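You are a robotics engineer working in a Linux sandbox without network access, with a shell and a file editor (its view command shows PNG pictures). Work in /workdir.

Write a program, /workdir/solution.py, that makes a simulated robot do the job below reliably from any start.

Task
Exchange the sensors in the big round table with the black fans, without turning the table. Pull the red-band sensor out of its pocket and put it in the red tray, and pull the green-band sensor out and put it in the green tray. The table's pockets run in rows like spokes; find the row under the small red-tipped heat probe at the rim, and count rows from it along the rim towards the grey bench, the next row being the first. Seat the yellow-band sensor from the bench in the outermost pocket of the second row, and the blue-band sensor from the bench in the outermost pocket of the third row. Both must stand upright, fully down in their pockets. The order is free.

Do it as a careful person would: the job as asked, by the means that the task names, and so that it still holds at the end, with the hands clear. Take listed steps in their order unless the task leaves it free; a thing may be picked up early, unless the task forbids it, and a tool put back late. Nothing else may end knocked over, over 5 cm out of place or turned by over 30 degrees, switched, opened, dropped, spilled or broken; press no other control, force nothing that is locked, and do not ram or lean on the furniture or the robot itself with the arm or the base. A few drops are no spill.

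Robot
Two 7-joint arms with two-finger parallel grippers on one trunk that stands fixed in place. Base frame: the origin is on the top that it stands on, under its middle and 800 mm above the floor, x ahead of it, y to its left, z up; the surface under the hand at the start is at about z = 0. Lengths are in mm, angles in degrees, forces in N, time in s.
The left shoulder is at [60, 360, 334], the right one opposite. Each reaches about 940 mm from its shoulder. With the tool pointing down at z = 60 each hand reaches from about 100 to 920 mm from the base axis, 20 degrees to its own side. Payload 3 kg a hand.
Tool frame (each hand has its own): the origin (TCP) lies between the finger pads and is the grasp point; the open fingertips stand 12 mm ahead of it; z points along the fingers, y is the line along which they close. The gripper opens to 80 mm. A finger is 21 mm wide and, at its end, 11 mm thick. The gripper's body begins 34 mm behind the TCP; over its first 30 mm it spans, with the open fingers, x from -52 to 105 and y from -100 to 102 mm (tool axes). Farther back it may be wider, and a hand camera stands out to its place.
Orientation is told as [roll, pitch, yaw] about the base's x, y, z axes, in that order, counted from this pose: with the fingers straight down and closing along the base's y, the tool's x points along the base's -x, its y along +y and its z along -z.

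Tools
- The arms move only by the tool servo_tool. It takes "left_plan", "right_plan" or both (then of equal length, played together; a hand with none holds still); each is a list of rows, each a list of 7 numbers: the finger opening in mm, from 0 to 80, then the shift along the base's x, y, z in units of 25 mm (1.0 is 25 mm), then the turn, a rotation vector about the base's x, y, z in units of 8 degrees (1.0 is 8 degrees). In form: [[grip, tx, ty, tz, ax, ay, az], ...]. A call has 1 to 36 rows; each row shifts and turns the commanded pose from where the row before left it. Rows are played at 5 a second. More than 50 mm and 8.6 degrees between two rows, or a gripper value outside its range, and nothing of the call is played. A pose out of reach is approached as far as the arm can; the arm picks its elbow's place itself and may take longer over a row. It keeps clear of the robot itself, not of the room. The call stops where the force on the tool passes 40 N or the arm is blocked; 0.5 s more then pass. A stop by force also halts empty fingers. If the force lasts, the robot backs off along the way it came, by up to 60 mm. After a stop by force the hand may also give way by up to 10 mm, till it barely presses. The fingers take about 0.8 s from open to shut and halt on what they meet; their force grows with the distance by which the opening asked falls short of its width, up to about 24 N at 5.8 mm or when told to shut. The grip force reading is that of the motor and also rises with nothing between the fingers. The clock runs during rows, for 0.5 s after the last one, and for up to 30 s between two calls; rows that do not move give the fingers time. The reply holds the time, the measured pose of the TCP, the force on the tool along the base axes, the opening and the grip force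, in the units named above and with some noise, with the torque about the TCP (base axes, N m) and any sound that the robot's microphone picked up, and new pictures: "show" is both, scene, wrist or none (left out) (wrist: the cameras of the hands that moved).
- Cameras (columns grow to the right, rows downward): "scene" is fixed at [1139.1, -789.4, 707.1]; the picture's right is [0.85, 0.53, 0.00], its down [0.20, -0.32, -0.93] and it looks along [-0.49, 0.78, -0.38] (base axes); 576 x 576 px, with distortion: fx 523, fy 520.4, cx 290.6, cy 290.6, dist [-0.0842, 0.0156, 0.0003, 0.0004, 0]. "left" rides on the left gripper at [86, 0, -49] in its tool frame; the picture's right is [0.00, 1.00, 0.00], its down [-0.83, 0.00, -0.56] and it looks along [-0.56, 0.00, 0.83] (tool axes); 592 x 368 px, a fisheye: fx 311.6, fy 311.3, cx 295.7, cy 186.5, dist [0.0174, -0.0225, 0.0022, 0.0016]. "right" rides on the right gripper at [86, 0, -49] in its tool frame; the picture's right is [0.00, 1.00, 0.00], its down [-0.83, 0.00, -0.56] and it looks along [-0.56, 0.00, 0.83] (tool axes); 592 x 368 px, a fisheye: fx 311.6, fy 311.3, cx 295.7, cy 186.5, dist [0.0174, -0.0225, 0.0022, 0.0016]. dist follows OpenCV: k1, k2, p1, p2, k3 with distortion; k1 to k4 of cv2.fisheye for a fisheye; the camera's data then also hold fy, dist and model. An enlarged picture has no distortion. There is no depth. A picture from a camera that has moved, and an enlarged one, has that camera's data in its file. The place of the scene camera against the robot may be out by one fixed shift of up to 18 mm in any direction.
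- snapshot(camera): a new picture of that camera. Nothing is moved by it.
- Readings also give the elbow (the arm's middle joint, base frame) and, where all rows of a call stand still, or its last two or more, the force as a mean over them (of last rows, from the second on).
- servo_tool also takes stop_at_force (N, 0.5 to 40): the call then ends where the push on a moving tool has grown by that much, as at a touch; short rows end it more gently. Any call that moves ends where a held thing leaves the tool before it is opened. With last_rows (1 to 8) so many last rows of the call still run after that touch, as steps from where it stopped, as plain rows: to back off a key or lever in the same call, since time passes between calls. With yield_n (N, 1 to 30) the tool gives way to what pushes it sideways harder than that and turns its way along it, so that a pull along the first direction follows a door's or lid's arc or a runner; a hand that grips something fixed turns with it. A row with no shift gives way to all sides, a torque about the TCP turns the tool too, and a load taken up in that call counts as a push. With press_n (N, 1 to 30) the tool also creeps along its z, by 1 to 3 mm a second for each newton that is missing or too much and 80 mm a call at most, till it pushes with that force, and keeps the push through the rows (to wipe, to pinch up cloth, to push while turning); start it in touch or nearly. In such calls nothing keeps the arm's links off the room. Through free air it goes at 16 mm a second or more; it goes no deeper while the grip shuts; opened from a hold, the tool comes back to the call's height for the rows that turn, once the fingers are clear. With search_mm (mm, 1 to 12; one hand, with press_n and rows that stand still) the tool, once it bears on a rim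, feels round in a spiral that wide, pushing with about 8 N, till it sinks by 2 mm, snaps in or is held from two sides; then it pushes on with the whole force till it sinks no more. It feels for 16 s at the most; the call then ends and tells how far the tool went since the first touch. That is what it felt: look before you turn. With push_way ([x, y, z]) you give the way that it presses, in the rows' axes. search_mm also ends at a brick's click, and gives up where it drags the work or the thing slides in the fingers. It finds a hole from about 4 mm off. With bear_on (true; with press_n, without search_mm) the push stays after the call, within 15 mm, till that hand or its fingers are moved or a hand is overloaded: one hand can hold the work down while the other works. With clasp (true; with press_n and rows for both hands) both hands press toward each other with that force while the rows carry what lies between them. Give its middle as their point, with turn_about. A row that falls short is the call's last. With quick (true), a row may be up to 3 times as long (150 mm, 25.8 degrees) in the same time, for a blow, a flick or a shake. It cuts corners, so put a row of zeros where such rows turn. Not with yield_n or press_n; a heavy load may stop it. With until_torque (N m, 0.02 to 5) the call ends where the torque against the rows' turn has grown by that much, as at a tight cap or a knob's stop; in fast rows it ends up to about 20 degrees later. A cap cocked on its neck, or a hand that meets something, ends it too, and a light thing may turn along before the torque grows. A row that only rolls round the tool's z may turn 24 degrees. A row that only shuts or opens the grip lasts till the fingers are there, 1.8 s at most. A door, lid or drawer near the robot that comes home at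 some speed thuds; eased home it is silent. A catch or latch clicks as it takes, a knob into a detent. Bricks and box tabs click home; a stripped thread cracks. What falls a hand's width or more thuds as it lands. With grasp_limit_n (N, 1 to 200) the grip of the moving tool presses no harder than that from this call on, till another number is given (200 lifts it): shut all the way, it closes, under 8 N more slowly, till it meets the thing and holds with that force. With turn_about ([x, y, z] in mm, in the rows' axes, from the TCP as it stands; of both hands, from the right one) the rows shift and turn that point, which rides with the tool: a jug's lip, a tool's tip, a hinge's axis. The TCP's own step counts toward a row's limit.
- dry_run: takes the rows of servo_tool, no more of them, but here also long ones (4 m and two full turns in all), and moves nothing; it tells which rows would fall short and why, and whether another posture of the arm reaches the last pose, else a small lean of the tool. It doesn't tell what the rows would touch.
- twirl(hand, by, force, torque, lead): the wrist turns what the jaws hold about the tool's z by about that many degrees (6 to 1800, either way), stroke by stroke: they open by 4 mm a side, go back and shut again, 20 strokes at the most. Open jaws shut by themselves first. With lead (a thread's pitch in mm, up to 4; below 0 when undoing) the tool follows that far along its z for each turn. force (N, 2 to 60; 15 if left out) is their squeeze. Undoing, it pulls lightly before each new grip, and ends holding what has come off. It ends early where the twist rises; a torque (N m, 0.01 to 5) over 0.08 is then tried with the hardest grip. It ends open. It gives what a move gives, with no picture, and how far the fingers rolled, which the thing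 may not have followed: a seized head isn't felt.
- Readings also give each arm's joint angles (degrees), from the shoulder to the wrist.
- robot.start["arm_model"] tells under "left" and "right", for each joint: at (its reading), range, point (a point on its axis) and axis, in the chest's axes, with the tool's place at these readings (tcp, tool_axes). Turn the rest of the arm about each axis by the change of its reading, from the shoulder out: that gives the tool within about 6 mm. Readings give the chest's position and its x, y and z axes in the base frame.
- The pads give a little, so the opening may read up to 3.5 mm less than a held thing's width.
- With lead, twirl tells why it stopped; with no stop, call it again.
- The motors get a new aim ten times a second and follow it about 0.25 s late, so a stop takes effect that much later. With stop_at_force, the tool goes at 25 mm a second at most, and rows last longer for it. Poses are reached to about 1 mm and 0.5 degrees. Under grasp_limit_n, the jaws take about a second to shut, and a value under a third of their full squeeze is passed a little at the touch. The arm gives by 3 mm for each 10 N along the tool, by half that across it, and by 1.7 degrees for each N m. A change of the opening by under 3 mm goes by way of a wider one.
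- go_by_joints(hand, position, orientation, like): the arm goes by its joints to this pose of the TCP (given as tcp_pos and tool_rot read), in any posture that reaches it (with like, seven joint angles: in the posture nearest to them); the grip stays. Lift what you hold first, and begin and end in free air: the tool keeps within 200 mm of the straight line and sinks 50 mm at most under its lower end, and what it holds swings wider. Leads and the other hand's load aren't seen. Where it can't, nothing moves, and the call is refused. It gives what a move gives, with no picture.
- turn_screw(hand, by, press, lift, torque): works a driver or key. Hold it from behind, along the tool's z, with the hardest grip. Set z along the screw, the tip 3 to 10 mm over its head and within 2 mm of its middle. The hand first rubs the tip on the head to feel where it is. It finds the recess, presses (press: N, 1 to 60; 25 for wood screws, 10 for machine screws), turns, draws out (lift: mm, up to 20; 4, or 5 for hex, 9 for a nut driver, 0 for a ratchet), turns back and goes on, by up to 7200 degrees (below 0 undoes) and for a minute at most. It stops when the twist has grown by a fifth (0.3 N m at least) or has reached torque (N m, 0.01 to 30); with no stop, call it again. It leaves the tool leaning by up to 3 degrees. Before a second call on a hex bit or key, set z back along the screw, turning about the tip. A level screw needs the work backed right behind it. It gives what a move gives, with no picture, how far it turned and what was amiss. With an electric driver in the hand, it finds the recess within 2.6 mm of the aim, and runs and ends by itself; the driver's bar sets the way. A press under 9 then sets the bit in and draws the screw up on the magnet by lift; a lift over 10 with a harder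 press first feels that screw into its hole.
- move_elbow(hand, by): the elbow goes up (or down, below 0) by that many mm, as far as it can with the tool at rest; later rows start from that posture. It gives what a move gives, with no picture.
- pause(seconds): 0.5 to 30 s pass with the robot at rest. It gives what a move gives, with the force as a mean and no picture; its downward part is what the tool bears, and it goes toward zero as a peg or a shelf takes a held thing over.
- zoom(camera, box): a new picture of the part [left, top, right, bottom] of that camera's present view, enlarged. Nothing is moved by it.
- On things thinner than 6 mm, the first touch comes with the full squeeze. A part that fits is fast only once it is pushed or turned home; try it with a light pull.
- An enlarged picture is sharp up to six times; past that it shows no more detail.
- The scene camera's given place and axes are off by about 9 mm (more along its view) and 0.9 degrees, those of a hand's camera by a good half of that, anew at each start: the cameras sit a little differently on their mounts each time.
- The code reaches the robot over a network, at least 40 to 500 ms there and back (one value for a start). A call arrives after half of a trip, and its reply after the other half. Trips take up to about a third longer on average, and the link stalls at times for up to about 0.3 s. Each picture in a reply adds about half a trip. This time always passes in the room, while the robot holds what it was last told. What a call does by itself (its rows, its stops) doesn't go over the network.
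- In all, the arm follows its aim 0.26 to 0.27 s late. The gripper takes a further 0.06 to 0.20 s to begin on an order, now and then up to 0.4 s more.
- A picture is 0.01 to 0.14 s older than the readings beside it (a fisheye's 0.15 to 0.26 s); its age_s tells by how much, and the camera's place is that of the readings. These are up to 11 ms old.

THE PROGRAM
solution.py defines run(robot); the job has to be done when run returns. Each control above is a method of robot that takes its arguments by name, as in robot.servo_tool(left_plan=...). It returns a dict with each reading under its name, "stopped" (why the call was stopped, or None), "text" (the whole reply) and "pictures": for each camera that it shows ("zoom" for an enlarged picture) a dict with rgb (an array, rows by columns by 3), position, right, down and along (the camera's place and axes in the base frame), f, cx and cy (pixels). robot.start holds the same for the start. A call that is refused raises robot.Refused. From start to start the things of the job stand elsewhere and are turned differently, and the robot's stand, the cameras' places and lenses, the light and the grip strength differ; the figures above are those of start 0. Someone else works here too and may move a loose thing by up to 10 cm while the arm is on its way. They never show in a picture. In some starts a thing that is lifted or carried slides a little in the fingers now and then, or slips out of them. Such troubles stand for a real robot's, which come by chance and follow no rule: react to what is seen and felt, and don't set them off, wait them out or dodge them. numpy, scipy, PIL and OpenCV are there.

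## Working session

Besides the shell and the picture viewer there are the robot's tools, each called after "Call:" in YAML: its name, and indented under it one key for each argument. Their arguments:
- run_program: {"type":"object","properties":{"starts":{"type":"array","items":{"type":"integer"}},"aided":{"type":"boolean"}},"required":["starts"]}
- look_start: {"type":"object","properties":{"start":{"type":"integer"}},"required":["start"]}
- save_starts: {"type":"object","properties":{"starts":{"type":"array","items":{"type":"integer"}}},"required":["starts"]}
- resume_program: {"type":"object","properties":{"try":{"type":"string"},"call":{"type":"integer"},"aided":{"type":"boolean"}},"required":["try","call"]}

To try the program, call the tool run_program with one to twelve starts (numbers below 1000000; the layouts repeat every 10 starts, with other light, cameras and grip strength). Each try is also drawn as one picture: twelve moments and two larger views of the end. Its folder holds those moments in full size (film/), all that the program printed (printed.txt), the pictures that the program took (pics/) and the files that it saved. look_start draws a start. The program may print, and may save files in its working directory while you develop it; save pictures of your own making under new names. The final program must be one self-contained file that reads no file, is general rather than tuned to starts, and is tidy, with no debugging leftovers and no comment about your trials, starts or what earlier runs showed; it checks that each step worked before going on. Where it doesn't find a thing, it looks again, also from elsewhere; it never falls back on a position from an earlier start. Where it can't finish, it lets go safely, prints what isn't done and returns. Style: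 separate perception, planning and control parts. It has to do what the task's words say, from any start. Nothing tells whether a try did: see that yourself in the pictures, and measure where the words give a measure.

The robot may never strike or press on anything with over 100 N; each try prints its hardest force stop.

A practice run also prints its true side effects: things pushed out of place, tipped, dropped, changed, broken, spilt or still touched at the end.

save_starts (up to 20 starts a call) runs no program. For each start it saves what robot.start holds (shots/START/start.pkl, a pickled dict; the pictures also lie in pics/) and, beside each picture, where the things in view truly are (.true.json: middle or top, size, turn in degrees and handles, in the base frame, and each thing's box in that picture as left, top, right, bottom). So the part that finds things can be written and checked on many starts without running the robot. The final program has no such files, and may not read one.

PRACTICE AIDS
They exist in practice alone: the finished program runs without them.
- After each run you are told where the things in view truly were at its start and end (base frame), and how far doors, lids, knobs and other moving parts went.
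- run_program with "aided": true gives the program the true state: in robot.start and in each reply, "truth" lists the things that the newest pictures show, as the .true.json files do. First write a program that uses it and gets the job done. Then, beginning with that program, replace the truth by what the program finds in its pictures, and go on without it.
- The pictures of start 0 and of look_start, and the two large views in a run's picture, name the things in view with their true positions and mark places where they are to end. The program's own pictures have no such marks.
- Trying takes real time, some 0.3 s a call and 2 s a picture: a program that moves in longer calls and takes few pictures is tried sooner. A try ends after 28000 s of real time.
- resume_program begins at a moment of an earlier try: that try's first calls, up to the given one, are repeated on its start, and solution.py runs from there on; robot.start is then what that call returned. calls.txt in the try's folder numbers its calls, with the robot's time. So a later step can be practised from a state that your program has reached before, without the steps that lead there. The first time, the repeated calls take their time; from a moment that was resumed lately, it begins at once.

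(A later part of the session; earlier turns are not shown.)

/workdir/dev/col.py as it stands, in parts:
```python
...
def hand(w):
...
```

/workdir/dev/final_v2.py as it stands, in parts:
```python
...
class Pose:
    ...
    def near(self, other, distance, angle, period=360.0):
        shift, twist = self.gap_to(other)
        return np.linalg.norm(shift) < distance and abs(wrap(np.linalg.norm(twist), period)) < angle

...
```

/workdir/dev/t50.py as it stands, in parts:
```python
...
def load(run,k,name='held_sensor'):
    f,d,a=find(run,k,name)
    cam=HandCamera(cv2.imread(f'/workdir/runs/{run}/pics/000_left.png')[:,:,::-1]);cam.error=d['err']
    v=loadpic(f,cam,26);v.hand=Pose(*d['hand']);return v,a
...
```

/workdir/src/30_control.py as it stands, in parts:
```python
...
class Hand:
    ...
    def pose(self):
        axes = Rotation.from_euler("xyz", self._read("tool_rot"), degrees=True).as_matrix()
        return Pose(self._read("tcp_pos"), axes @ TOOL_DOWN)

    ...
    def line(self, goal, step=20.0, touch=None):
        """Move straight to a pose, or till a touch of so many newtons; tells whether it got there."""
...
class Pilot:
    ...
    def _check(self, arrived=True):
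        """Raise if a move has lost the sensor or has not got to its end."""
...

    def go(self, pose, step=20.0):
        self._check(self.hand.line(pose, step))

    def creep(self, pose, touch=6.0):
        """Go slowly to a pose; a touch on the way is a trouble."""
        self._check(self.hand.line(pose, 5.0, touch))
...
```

```bash
cd /workdir && sed -n 150,260p runs/031_start145/calls.txt | paste - - - - | cut -c1-160
python3 - <<'E'
from PIL import Image, ImageDraw
import json
d='runs/031_start145/pics/'
names=['116_left','126_left','138_left','142_left','195_left','205_left','208_left','211_left','219_left','223_left','227_left','239_left']
W,H=444,276
im=Image.new('RGB',(W*3,H*4))
for i,n in enumerate(names):
    p=Image.open(d+n+'.png').convert('RGB').resize((W,H))
    ImageDraw.Draw(p).text((4,4),n,fill=(255,255,0))
    im.paste(p,(W*(i%3),H*(i//3)))
    try:
        j=json.load(open(d+n+'.json')); print(n,{k:j[k] for k in j if k in('position','t','time','age_s')})
    except Exception as e: print(n,e)
im.save('dev/sheet145.png')
E
```

```text
150 284.5 s snapshot	151 284.8 s zoom	152 289.4 s go_by_joints	153 290.9 s servo_tool
154 291.0 s snapshot	155 291.3 s zoom	156 294.8 s zoom	157 298.7 s servo_tool
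158 300.0 s servo_tool	159 302.4 s servo_tool	160 303.8 s servo_tool	161 305.5 s servo_tool
162 307.6 s servo_tool	163 309.1 s servo_tool	164 309.3 s snapshot	165 309.5 s zoom
166 310.1 s zoom	167 312.1 s zoom	168 312.6 s zoom	169 317.7 s zoom
170 318.3 s zoom	171 322.8 s go_by_joints	172 324.7 s servo_tool	173 324.9 s snapshot
174 325.3 s zoom	175 329.0 s servo_tool	176 329.2 s snapshot	177 331.7 s go_by_joints
178 333.1 s servo_tool	179 333.3 s snapshot	180 333.6 s zoom	181 334.2 s zoom
182 336.5 s zoom	183 337.0 s zoom	184 342.1 s go_by_joints	185 343.6 s servo_tool
186 343.7 s snapshot	187 344.2 s zoom	188 347.1 s go_by_joints	189 349.3 s servo_tool
190 349.5 s snapshot	191 350.0 s zoom	192 352.6 s go_by_joints	193 354.1 s servo_tool
194 354.3 s snapshot	195 354.5 s zoom	196 355.1 s zoom	197 358.3 s zoom
198 358.9 s zoom	199 363.3 s go_by_joints	200 364.8 s servo_tool	201 365.0 s snapshot
202 365.4 s zoom	203 368.3 s go_by_joints	204 370.6 s servo_tool	205 370.7 s snapshot
206 371.1 s zoom	207 374.5 s go_by_joints	208 376.0 s servo_tool	
116_left {'position': [822.6, 420.5, 265.4], 'age_s': 0.178}
126_left {'position': [303.7, -68.4, 153.4], 'age_s': 0.209}
138_left {'position': [418.3, 367.7, 183.1], 'age_s': 0.208}
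142_left {'position': [413.7, 381.4, 141.6], 'age_s': 0.181}
195_left {'position': [874.3, 351.1, 305.3], 'age_s': 0.184}
205_left {'position': [531.5, 209.0, 284.0], 'age_s': 0.183}
208_left {'position': [526.8, 203.3, 344.0], 'age_s': 0.178}
211_left {'position': [859.4, 241.5, 323.6], 'age_s': 0.209}
219_left {'position': [441.7, 52.3, 289.1], 'age_s': 0.195}
223_left {'position': [339.2, -93.5, 289.0], 'age_s': 0.187}
227_left {'position': [876.5, 224.6, 324.1], 'age_s': 0.194}
239_left {'position': [381.2, -102.6, 289.3], 'age_s': 0.198}
```

View /workdir/dev/sheet145.png

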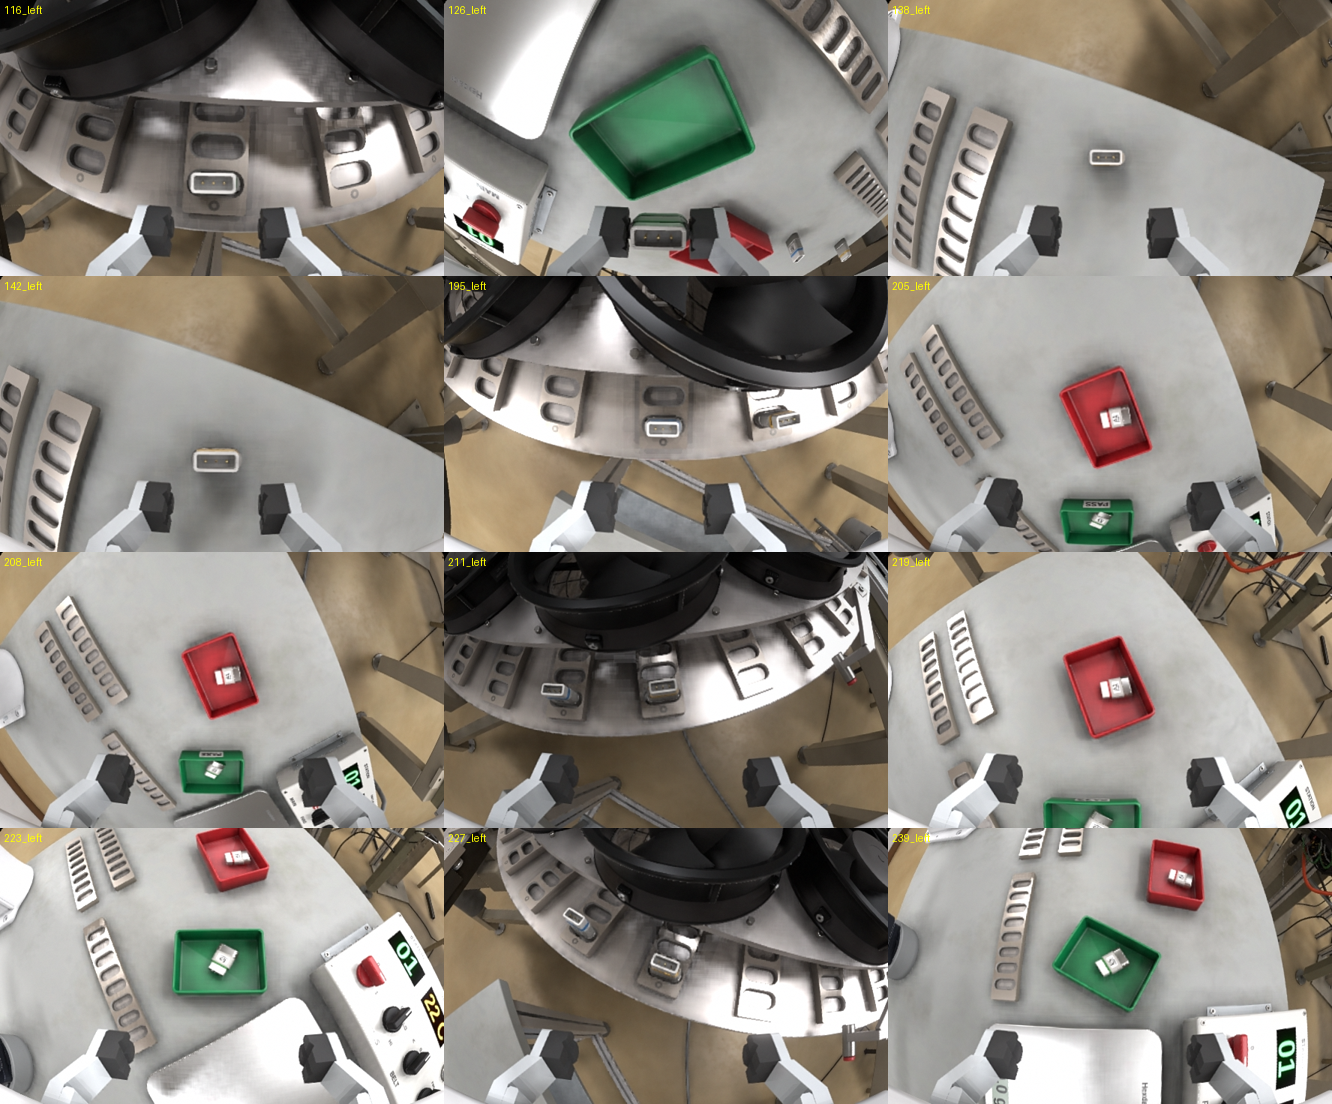

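```bash
cd /workdir && cat > solution.py <<'E'
def run(robot):
    print(robot.start.get("text"))
    print("stopped:", robot.start.get("stopped"))
    print({k: v for k, v in robot.start["arm_model"]["left"].items()} if "arm_model" in robot.start else "")
E
```

```text
(no output)
```

Call:
resume_program:
  try: "031_start145"
  call: 108

```text
start 145: the program ran to its end; ended at 215 s after 0 calls; force stops 0; side effects: none; picture: runs/032_start145/film.png
truly, at the start (base frame, mm): red-band sensor middle [961.0, 204.0, 142.0], turned -41.0 degrees; red sorting tray middle [481.0, 125.0, 15.0], turned 82.0 degrees; green-band sensor middle [819.0, 421.0, 142.0], turned -70.0 degrees; green sorting tray middle [379.0, -21.0, 15.0], turned 151.0 degrees; yellow-band sensor middle [418.0, 370.0, 18.0], turned -160.0 degrees; fifth outer pocket top [901.0, 267.0, 124.0], turned -142.0 degrees; blue-band sensor middle [443.0, 232.0, 18.0], turned 27.0 degrees; fourth outer pocket top [853.0, 340.0, 124.0], turned -152.0 degrees; main switch middle [518.0, -130.0, 65.0], turned to 90.0 degrees (shut 0.0, open 90.0); fan switch middle [518.0, -195.0, 65.0], turned to 0.0 degrees (shut 0.0, open 120.0); work carrier middle [560.0, 692.0, 93.0], turned -155.0 degrees; belt switch middle [518.0, -263.0, 65.0], turned to 0.0 degrees (shut -50.0, open 50.0); table direction switch middle [518.0, -330.0, 65.0], turned to 0.0 degrees (shut 0.0, open 90.0); reset button middle [579.0, -335.0, 57.0], slid to -0.0 (shut 0.0, open 4.0)
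truly, at the end (base frame, mm): red-band sensor middle [480.0, 123.0, 10.0], turned 69.0 degrees; red sorting tray middle [481.0, 125.0, 15.0], turned 82.0 degrees; green-band sensor middle [388.0, -17.0, 10.0], turned 121.0 degrees; green sorting tray middle [379.0, -21.0, 15.0], turned 151.0 degrees; yellow-band sensor middle [418.0, 370.0, 18.0], turned -160.0 degrees; fifth outer pocket top [901.0, 267.0, 124.0], turned -142.0 degrees; blue-band sensor middle [443.0, 232.0, 18.0], turned 27.0 degrees; fourth outer pocket top [853.0, 340.0, 124.0], turned -152.0 degrees; pocket bar middle [245.0, 30.0, 6.0], turned -90.0 degrees; main switch middle [518.0, -130.0, 65.0], turned to 90.0 degrees (shut 0.0, open 90.0); bench scale middle [335.0, -185.0, 9.0], turned -90.0 degrees; fan switch middle [518.0, -195.0, 65.0], turned to 0.0 degrees (shut 0.0, open 120.0); bench scale tare button middle [249.0, -240.0, 19.0], slid to -0.0 (shut 0.0, open 2.0); belt switch middle [518.0, -263.0, 65.0], turned to 0.0 degrees (shut -50.0, open 50.0); tester contact arm middle [442.0, -492.0, 99.0], turned to 150.0 degrees (shut 0.0, open 150.0); pocket bar middle [315.0, 270.0, 6.0], turned -90.0 degrees
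truly, parts that move: main switch turns from 0 (shut) to 90 (open) degrees: 90 at the start, 90 to 90 on the way, 90 at the end; fan switch turns from 0 (shut) to 120 (open) degrees: 0 at the start, 0 to 0 on the way, 0 at the end; belt switch turns from -50 (shut) to 50 (open) degrees: 0 at the start, 0 to 0 on the way, 0 at the end; table direction switch turns from 0 (shut) to 90 (open) degrees: 0 at the start, 0 to 0 on the way, 0 at the end; reset button slides from 0 (shut) to 4 (open) mm: -0 at the start, -0 to -0 on the way, -0 at the end; tester contact arm turns from 0 (shut) to 150 (open) degrees: 150 at the start, 150 to 150 on the way, 150 at the end; home button slides from 0 (shut) to 4 (open) mm: -0 at the start, -0 to -0 on the way, -0 at the end; index button slides from 0 (shut) to 4 (open) mm: -0 at the start, -0 to -0 on the way, -0 at the end
t: 214.6
left_tcp_pos: [374.0, -22.1, 103.5]
left_tool_rot: [0.1, 0.0, 31.3]
left_force: [0.0, 1.3, 0.9]
left_moment: [0.03, 0.02, 0.0]
left_gripper_width: 40.1
left_grip_force: 0.0
left_joint angles: [49.3, 15.1, 1.2, 138.5, -0.6, 26.5, 82.3]
left_elbow: [162.6, 232.9, 620.2]
right_tcp_pos: [401.8, -419.1, 383.6]
right_tool_rot: [0.0, 0.0, 0.0]
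right_force: [0.7, 0.1, 0.1]
right_moment: [0.01, 0.02, 0.02]
right_gripper_width: 79.9
right_grip_force: 0.1
right_joint angles: [8.9, -40.0, -15.6, 146.5, -10.4, 72.7, 0.0]
right_elbow: [-77.7, -403.2, 626.9]
left joints allow a turn about the tool's z of: [330.0, -40.0]
chest position: [0.2, -0.0, 334.0]
chest axes: [[1.0, 0.0, 0.0], [0.0, 1.0, 0.0], [0.0, 0.0, 1.0]]
stopped: None
{'at': [-18.92, -26.19, -0.8, 134.71, -0.37, 71.48, -19.52], 'range': [[-164.0, 164.0], [-99.0, 99.0], [-164.0, 164.0], [6.0, 174.0], [-164.0, 164.0], [-33.0, 179.0], [-209.0, 119.0]], 'point': [[60.0, 360.0, 0.0], [60.0, 360.0, 0.0], [-71.9, 314.8, 283.6], [-2.3, 339.9, 320.0], [365.4, 470.8, 276.2], [365.4, 470.8, 276.2], [448.4, 500.2, 169.2]], 'axis': [[0.0, 0.0, -1.0], [-0.3243, 0.9459, 0.0], [0.4175, 0.1431, -0.8974], [-0.3362, 0.9418, -0.0062], [-0.8937, -0.3169, 0.3177], [-0.3342, 0.9425, 0.0], [0.0, 0.0, 1.0]], 'slides': [False, False, False, False, False, False, False], 'tcp': [448.4, 500.2, 69.2], 'tool_axes': [[-1.0, -0.0001, 0.0], [-0.0001, 1.0, 0.0], [0.0, 0.0, -1.0]]}
```

Call:
resume_program:
  try: "031_start145"
  call: 107

```text
start 145: the program ran to its end; ended at 213 s after 0 calls; force stops 0; side effects: none; picture: runs/033_start145/film.png
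truly, at the start (base frame, mm): red-band sensor middle [961.0, 204.0, 142.0], turned -41.0 degrees; red sorting tray middle [481.0, 125.0, 15.0], turned 82.0 degrees; green-band sensor middle [819.0, 421.0, 142.0], turned -70.0 degrees; green sorting tray middle [379.0, -21.0, 15.0], turned 151.0 degrees; yellow-band sensor middle [418.0, 370.0, 18.0], turned -160.0 degrees; fifth outer pocket top [901.0, 267.0, 124.0], turned -142.0 degrees; blue-band sensor middle [443.0, 232.0, 18.0], turned 27.0 degrees; fourth outer pocket top [853.0, 340.0, 124.0], turned -152.0 degrees; main switch middle [518.0, -130.0, 65.0], turned to 90.0 degrees (shut 0.0, open 90.0); fan switch middle [518.0, -195.0, 65.0], turned to 0.0 degrees (shut 0.0, open 120.0); work carrier middle [560.0, 692.0, 93.0], turned -155.0 degrees; belt switch middle [518.0, -263.0, 65.0], turned to 0.0 degrees (shut -50.0, open 50.0); table direction switch middle [518.0, -330.0, 65.0], turned to 0.0 degrees (shut 0.0, open 90.0); reset button middle [579.0, -335.0, 57.0], slid to -0.0 (shut 0.0, open 4.0)
truly, at the end (base frame, mm): red-band sensor middle [480.0, 123.0, 10.0], turned 69.0 degrees; red sorting tray middle [481.0, 125.0, 15.0], turned 82.0 degrees; green-band sensor middle [388.0, -17.0, 10.0], turned 121.0 degrees; green sorting tray middle [379.0, -21.0, 15.0], turned 151.0 degrees; yellow-band sensor middle [418.0, 370.0, 18.0], turned -160.0 degrees; fifth outer pocket top [901.0, 267.0, 124.0], turned -142.0 degrees; blue-band sensor middle [443.0, 232.0, 18.0], turned 27.0 degrees; fourth outer pocket top [853.0, 340.0, 124.0], turned -152.0 degrees; pocket bar middle [245.0, 30.0, 6.0], turned -90.0 degrees; bench scale middle [335.0, -185.0, 9.0], turned -90.0 degrees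; main switch middle [518.0, -130.0, 65.0], turned to 90.0 degrees (shut 0.0, open 90.0); fan switch middle [518.0, -195.0, 65.0], turned to 0.0 degrees (shut 0.0, open 120.0); bench scale tare button middle [249.0, -240.0, 19.0], slid to -0.0 (shut 0.0, open 2.0); belt switch middle [518.0, -263.0, 65.0], turned to 0.0 degrees (shut -50.0, open 50.0); tester contact arm middle [442.0, -492.0, 99.0], turned to 150.0 degrees (shut 0.0, open 150.0); pocket bar middle [315.0, 270.0, 6.0], turned -90.0 degrees
truly, parts that move: main switch turns from 0 (shut) to 90 (open) degrees: 90 at the start, 90 to 90 on the way, 90 at the end; fan switch turns from 0 (shut) to 120 (open) degrees: 0 at the start, 0 to 0 on the way, 0 at the end; belt switch turns from -50 (shut) to 50 (open) degrees: 0 at the start, 0 to 0 on the way, 0 at the end; table direction switch turns from 0 (shut) to 90 (open) degrees: 0 at the start, 0 to 0 on the way, 0 at the end; reset button slides from 0 (shut) to 4 (open) mm: -0 at the start, -0 to -0 on the way, -0 at the end; tester contact arm turns from 0 (shut) to 150 (open) degrees: 150 at the start, 150 to 150 on the way, 150 at the end; home button slides from 0 (shut) to 4 (open) mm: -0 at the start, -0 to -0 on the way, -0 at the end; index button slides from 0 (shut) to 4 (open) mm: -0 at the start, -0 to -0 on the way, -0 at the end
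t: 213.1
left_tcp_pos: [376.7, -23.3, 55.8]
left_tool_rot: [0.1, 0.0, 31.3]
left_force: [0.0, 1.3, 0.9]
left_moment: [0.03, 0.02, 0.0]
left_gripper_width: 40.1
left_grip_force: 0.0
left_joint angles: [49.4, 22.7, 0.9, 136.9, -0.9, 20.5, 82.4]
left_elbow: [186.6, 205.9, 596.2]
right_tcp_pos: [401.8, -419.1, 383.6]
right_tool_rot: [0.0, 0.0, 0.0]
right_force: [0.7, 0.1, 0.1]
right_moment: [0.01, 0.02, 0.02]
right_gripper_width: 79.9
right_grip_force: 0.1
right_joint angles: [8.9, -40.0, -15.6, 146.5, -10.4, 72.7, 0.0]
right_elbow: [-77.7, -403.2, 626.9]
left joints allow a turn about the tool's z of: [330.0, -80.0]
chest position: [0.2, -0.0, 334.0]
chest axes: [[1.0, 0.0, 0.0], [0.0, 1.0, 0.0], [0.0, 0.0, 1.0]]
stopped: None
{'at': [-18.92, -26.19, -0.8, 134.71, -0.37, 71.48, -19.52], 'range': [[-164.0, 164.0], [-99.0, 99.0], [-164.0, 164.0], [6.0, 174.0], [-164.0, 164.0], [-33.0, 179.0], [-209.0, 119.0]], 'point': [[60.0, 360.0, 0.0], [60.0, 360.0, 0.0], [-71.9, 314.8, 283.6], [-2.3, 339.9, 320.0], [365.4, 470.8, 276.2], [365.4, 470.8, 276.2], [448.4, 500.2, 169.2]], 'axis': [[0.0, 0.0, -1.0], [-0.3243, 0.9459, 0.0], [0.4175, 0.1431, -0.8974], [-0.3362, 0.9418, -0.0062], [-0.8937, -0.3169, 0.3177], [-0.3342, 0.9425, 0.0], [0.0, 0.0, 1.0]], 'slides': [False, False, False, False, False, False, False], 'tcp': [448.4, 500.2, 69.2], 'tool_axes': [[-1.0, -0.0001, 0.0], [-0.0001, 1.0, 0.0], [0.0, 0.0, -1.0]]}
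```

```bash
cd /workdir && cp dev/final_v2.py solution.py && cat src/*.py | cmp - solution.py && echo restored; cat src/20_arm.py
```

```text
restored


# =============================================================== planning

class Arm:
    """Kinematics of one arm."""

    LEVER = 200.0  # mm that weigh as much as a radian
    WRIST_BEHIND, WRIST_ASIDE, REACH, LINK_RADIUS = 207.0, 88.0, 717.0, 55.0

    def __init__(self, start, side):
        model = start["arm_model"][side]
        chest = Pose(np.array(start["chest position"]), np.array(start["chest axes"]).T)
        self.at, self.limits = np.array(model["at"]), np.array(model["range"])
        self.points = chest.place(model["point"])
        self.axes = normalized(np.array(model["axis"]) @ chest.R.T)
        axes = Rotation.from_matrix(np.array(model["tool_axes"]).T).as_matrix()
        self.tool = chest @ Pose(np.array(model["tcp"]), axes)
        self.shoulder = self.points[0]

    def chain(self, joints):
        """The tool's pose, and a point and the axis of each joint."""
        turns = Rotation.from_rotvec(self.axes * (joints - self.at)[:, None], degrees=True).as_matrix()
        R, p, points, axes = np.eye(3), np.zeros(3), [], []
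        for point, axis, own in zip(self.points, self.axes, turns):
            points.append(R @ point + p)
            axes.append(R @ axis)
            p, R = p + R @ (point - own @ point), R @ own
        return Pose(p, R) @ self.tool, np.array(points), np.array(axes)

    def pose(self, joints):
        return self.chain(joints)[0]

    def slack(self, joints):
        """Degrees to the nearest joint limit."""
        return min((joints - self.limits[:, 0]).min(), (self.limits[:, 1] - joints).min())

    def solve(self, goal, joints, elbow=None, rounds=40):
        """Joints near the given ones that reach a pose, or None; elbow fixes the third joint."""
        joints = np.array(joints, float)
        for _ in range(rounds):
            pose, points, axes = self.chain(joints)
            shift, twist = pose.gap_to(goal)
            miss = np.r_[shift, self.LEVER * np.radians(twist)]
            jacobian = np.vstack([np.cross(axes, pose.p - points).T, self.LEVER * axes.T])
            if elbow is not None:
                miss = np.r_[miss, self.LEVER * np.radians(elbow - joints[2])]
                jacobian = np.vstack([jacobian, self.LEVER * np.eye(7)[2]])
            if np.linalg.norm(miss) < 0.2:
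                return joints
            step = np.degrees(jacobian.T @ np.linalg.solve(jacobian @ jacobian.T + 16 * np.eye(len(miss)), miss))
            joints += step * min(1, 25 / np.abs(step).max())
        return None

    def within_reach(self, goal):
        """A quick test of the wrist's distance from the shoulder."""
        wrist = goal.inverse().place(self.shoulder) + [0, 0, self.WRIST_BEHIND]
        return np.hypot(wrist[2], np.hypot(*wrist[:2]) - self.WRIST_ASIDE) < self.REACH

    def postures(self, goal):
        """Postures for a pose that are well inside the joints' ranges, those with the elbow on top first."""
        if not self.within_reach(goal):
            return
        middle = self.limits.mean(1)
        for elbow, wrist in itertools.product((0, -30, 30, -60, 60), (0, -70, 70)):
            seed = np.array([bearing(goal.p - self.shoulder) * self.axes[0, 2], 30, elbow, 110, wrist, 55, 0], float)
            seed[6] = bearing(self.pose(seed).R.T @ goal.R[:, 0]) * np.sign(self.axes[6] @ self.tool.R[:, 2])
            joints = self.solve(goal, seed, elbow, rounds=25)
            if joints is not None:
                joints = middle + wrap(joints - middle)
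                if self.slack(joints) > 8 and joints[3] > 33:
                    yield joints

    def links(self, joints):
        """Points along the forearm and the wrist."""
        points = self.chain(joints)[1]
        return np.vstack([np.linspace(points[3], points[4], 9), np.linspace(points[4], points[6], 4)[1:-1]])

    def follow(self, joints, goal):
        """The joints at the end of a straight move to a pose, or None if the arm can't make it."""
        start = self.pose(joints)
        shift, twist = start.gap_to(goal)
        count = int(max(np.linalg.norm(shift) / 12, np.linalg.norm(twist) / 6)) + 1
        for t in np.arange(1, count + 1) / count:
            joints = self.solve(Pose(start.p + t * shift, turn(t * twist) @ start.R), joints, rounds=15)
            if joints is None or self.slack(joints) < 3 or joints[3] < 30:
                return None
        return joints
```

```bash
cd /workdir && grep -n "\.go(" src/*.py && python3 - <<'E'
import sys; sys.path.insert(0,'dev')
p='src/30_control.py'
s=open(p).read()
old='''    def go(self, pose, step=20.0):
        self._check(self.hand.line(pose, step))
'''
new='''    def go(self, pose, step=20.0):
        """Go straight to a pose in free air, where a few millimetres do not matter."""
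        self.hand.line(pose, step)
        self._check(not self.hand.reading["stopped"] and self.hand.pose.near(pose, 10, 5))
'''
assert s.count(old)==1
open(p,'w').write(s.replace(old,new))
E
cat src/*.py > solution.py && cp solution.py dev/final_v3.py && diff dev/final_v2.py solution.py; python3 dev/lint.py; python3 -c "import ast;ast.parse(open('solution.py').read());print('ok')"; grep -n "open(\|pickle\|imwrite\|truth" solution.py
```

```text
src/30_control.py:197:        self.go(way.hover, 10.0)
src/30_control.py:205:        self.go(way.hover)
src/30_control.py:212:            self.go(way.hover)
src/40_job.py:284:                pilot.go(way.hover)
src/40_job.py:375:        pilot.go(way.hover, 10.0)
1419c1419,1421
<         self._check(self.hand.line(pose, step))
---
>         """Go straight to a pose in free air, where a few millimetres do not matter."""
>         self.hand.line(pose, step)
>         self._check(not self.hand.reading["stopped"] and self.hand.pose.near(pose, 10, 5))
unused run
unused numpy
no doc: []
1912
ok
```

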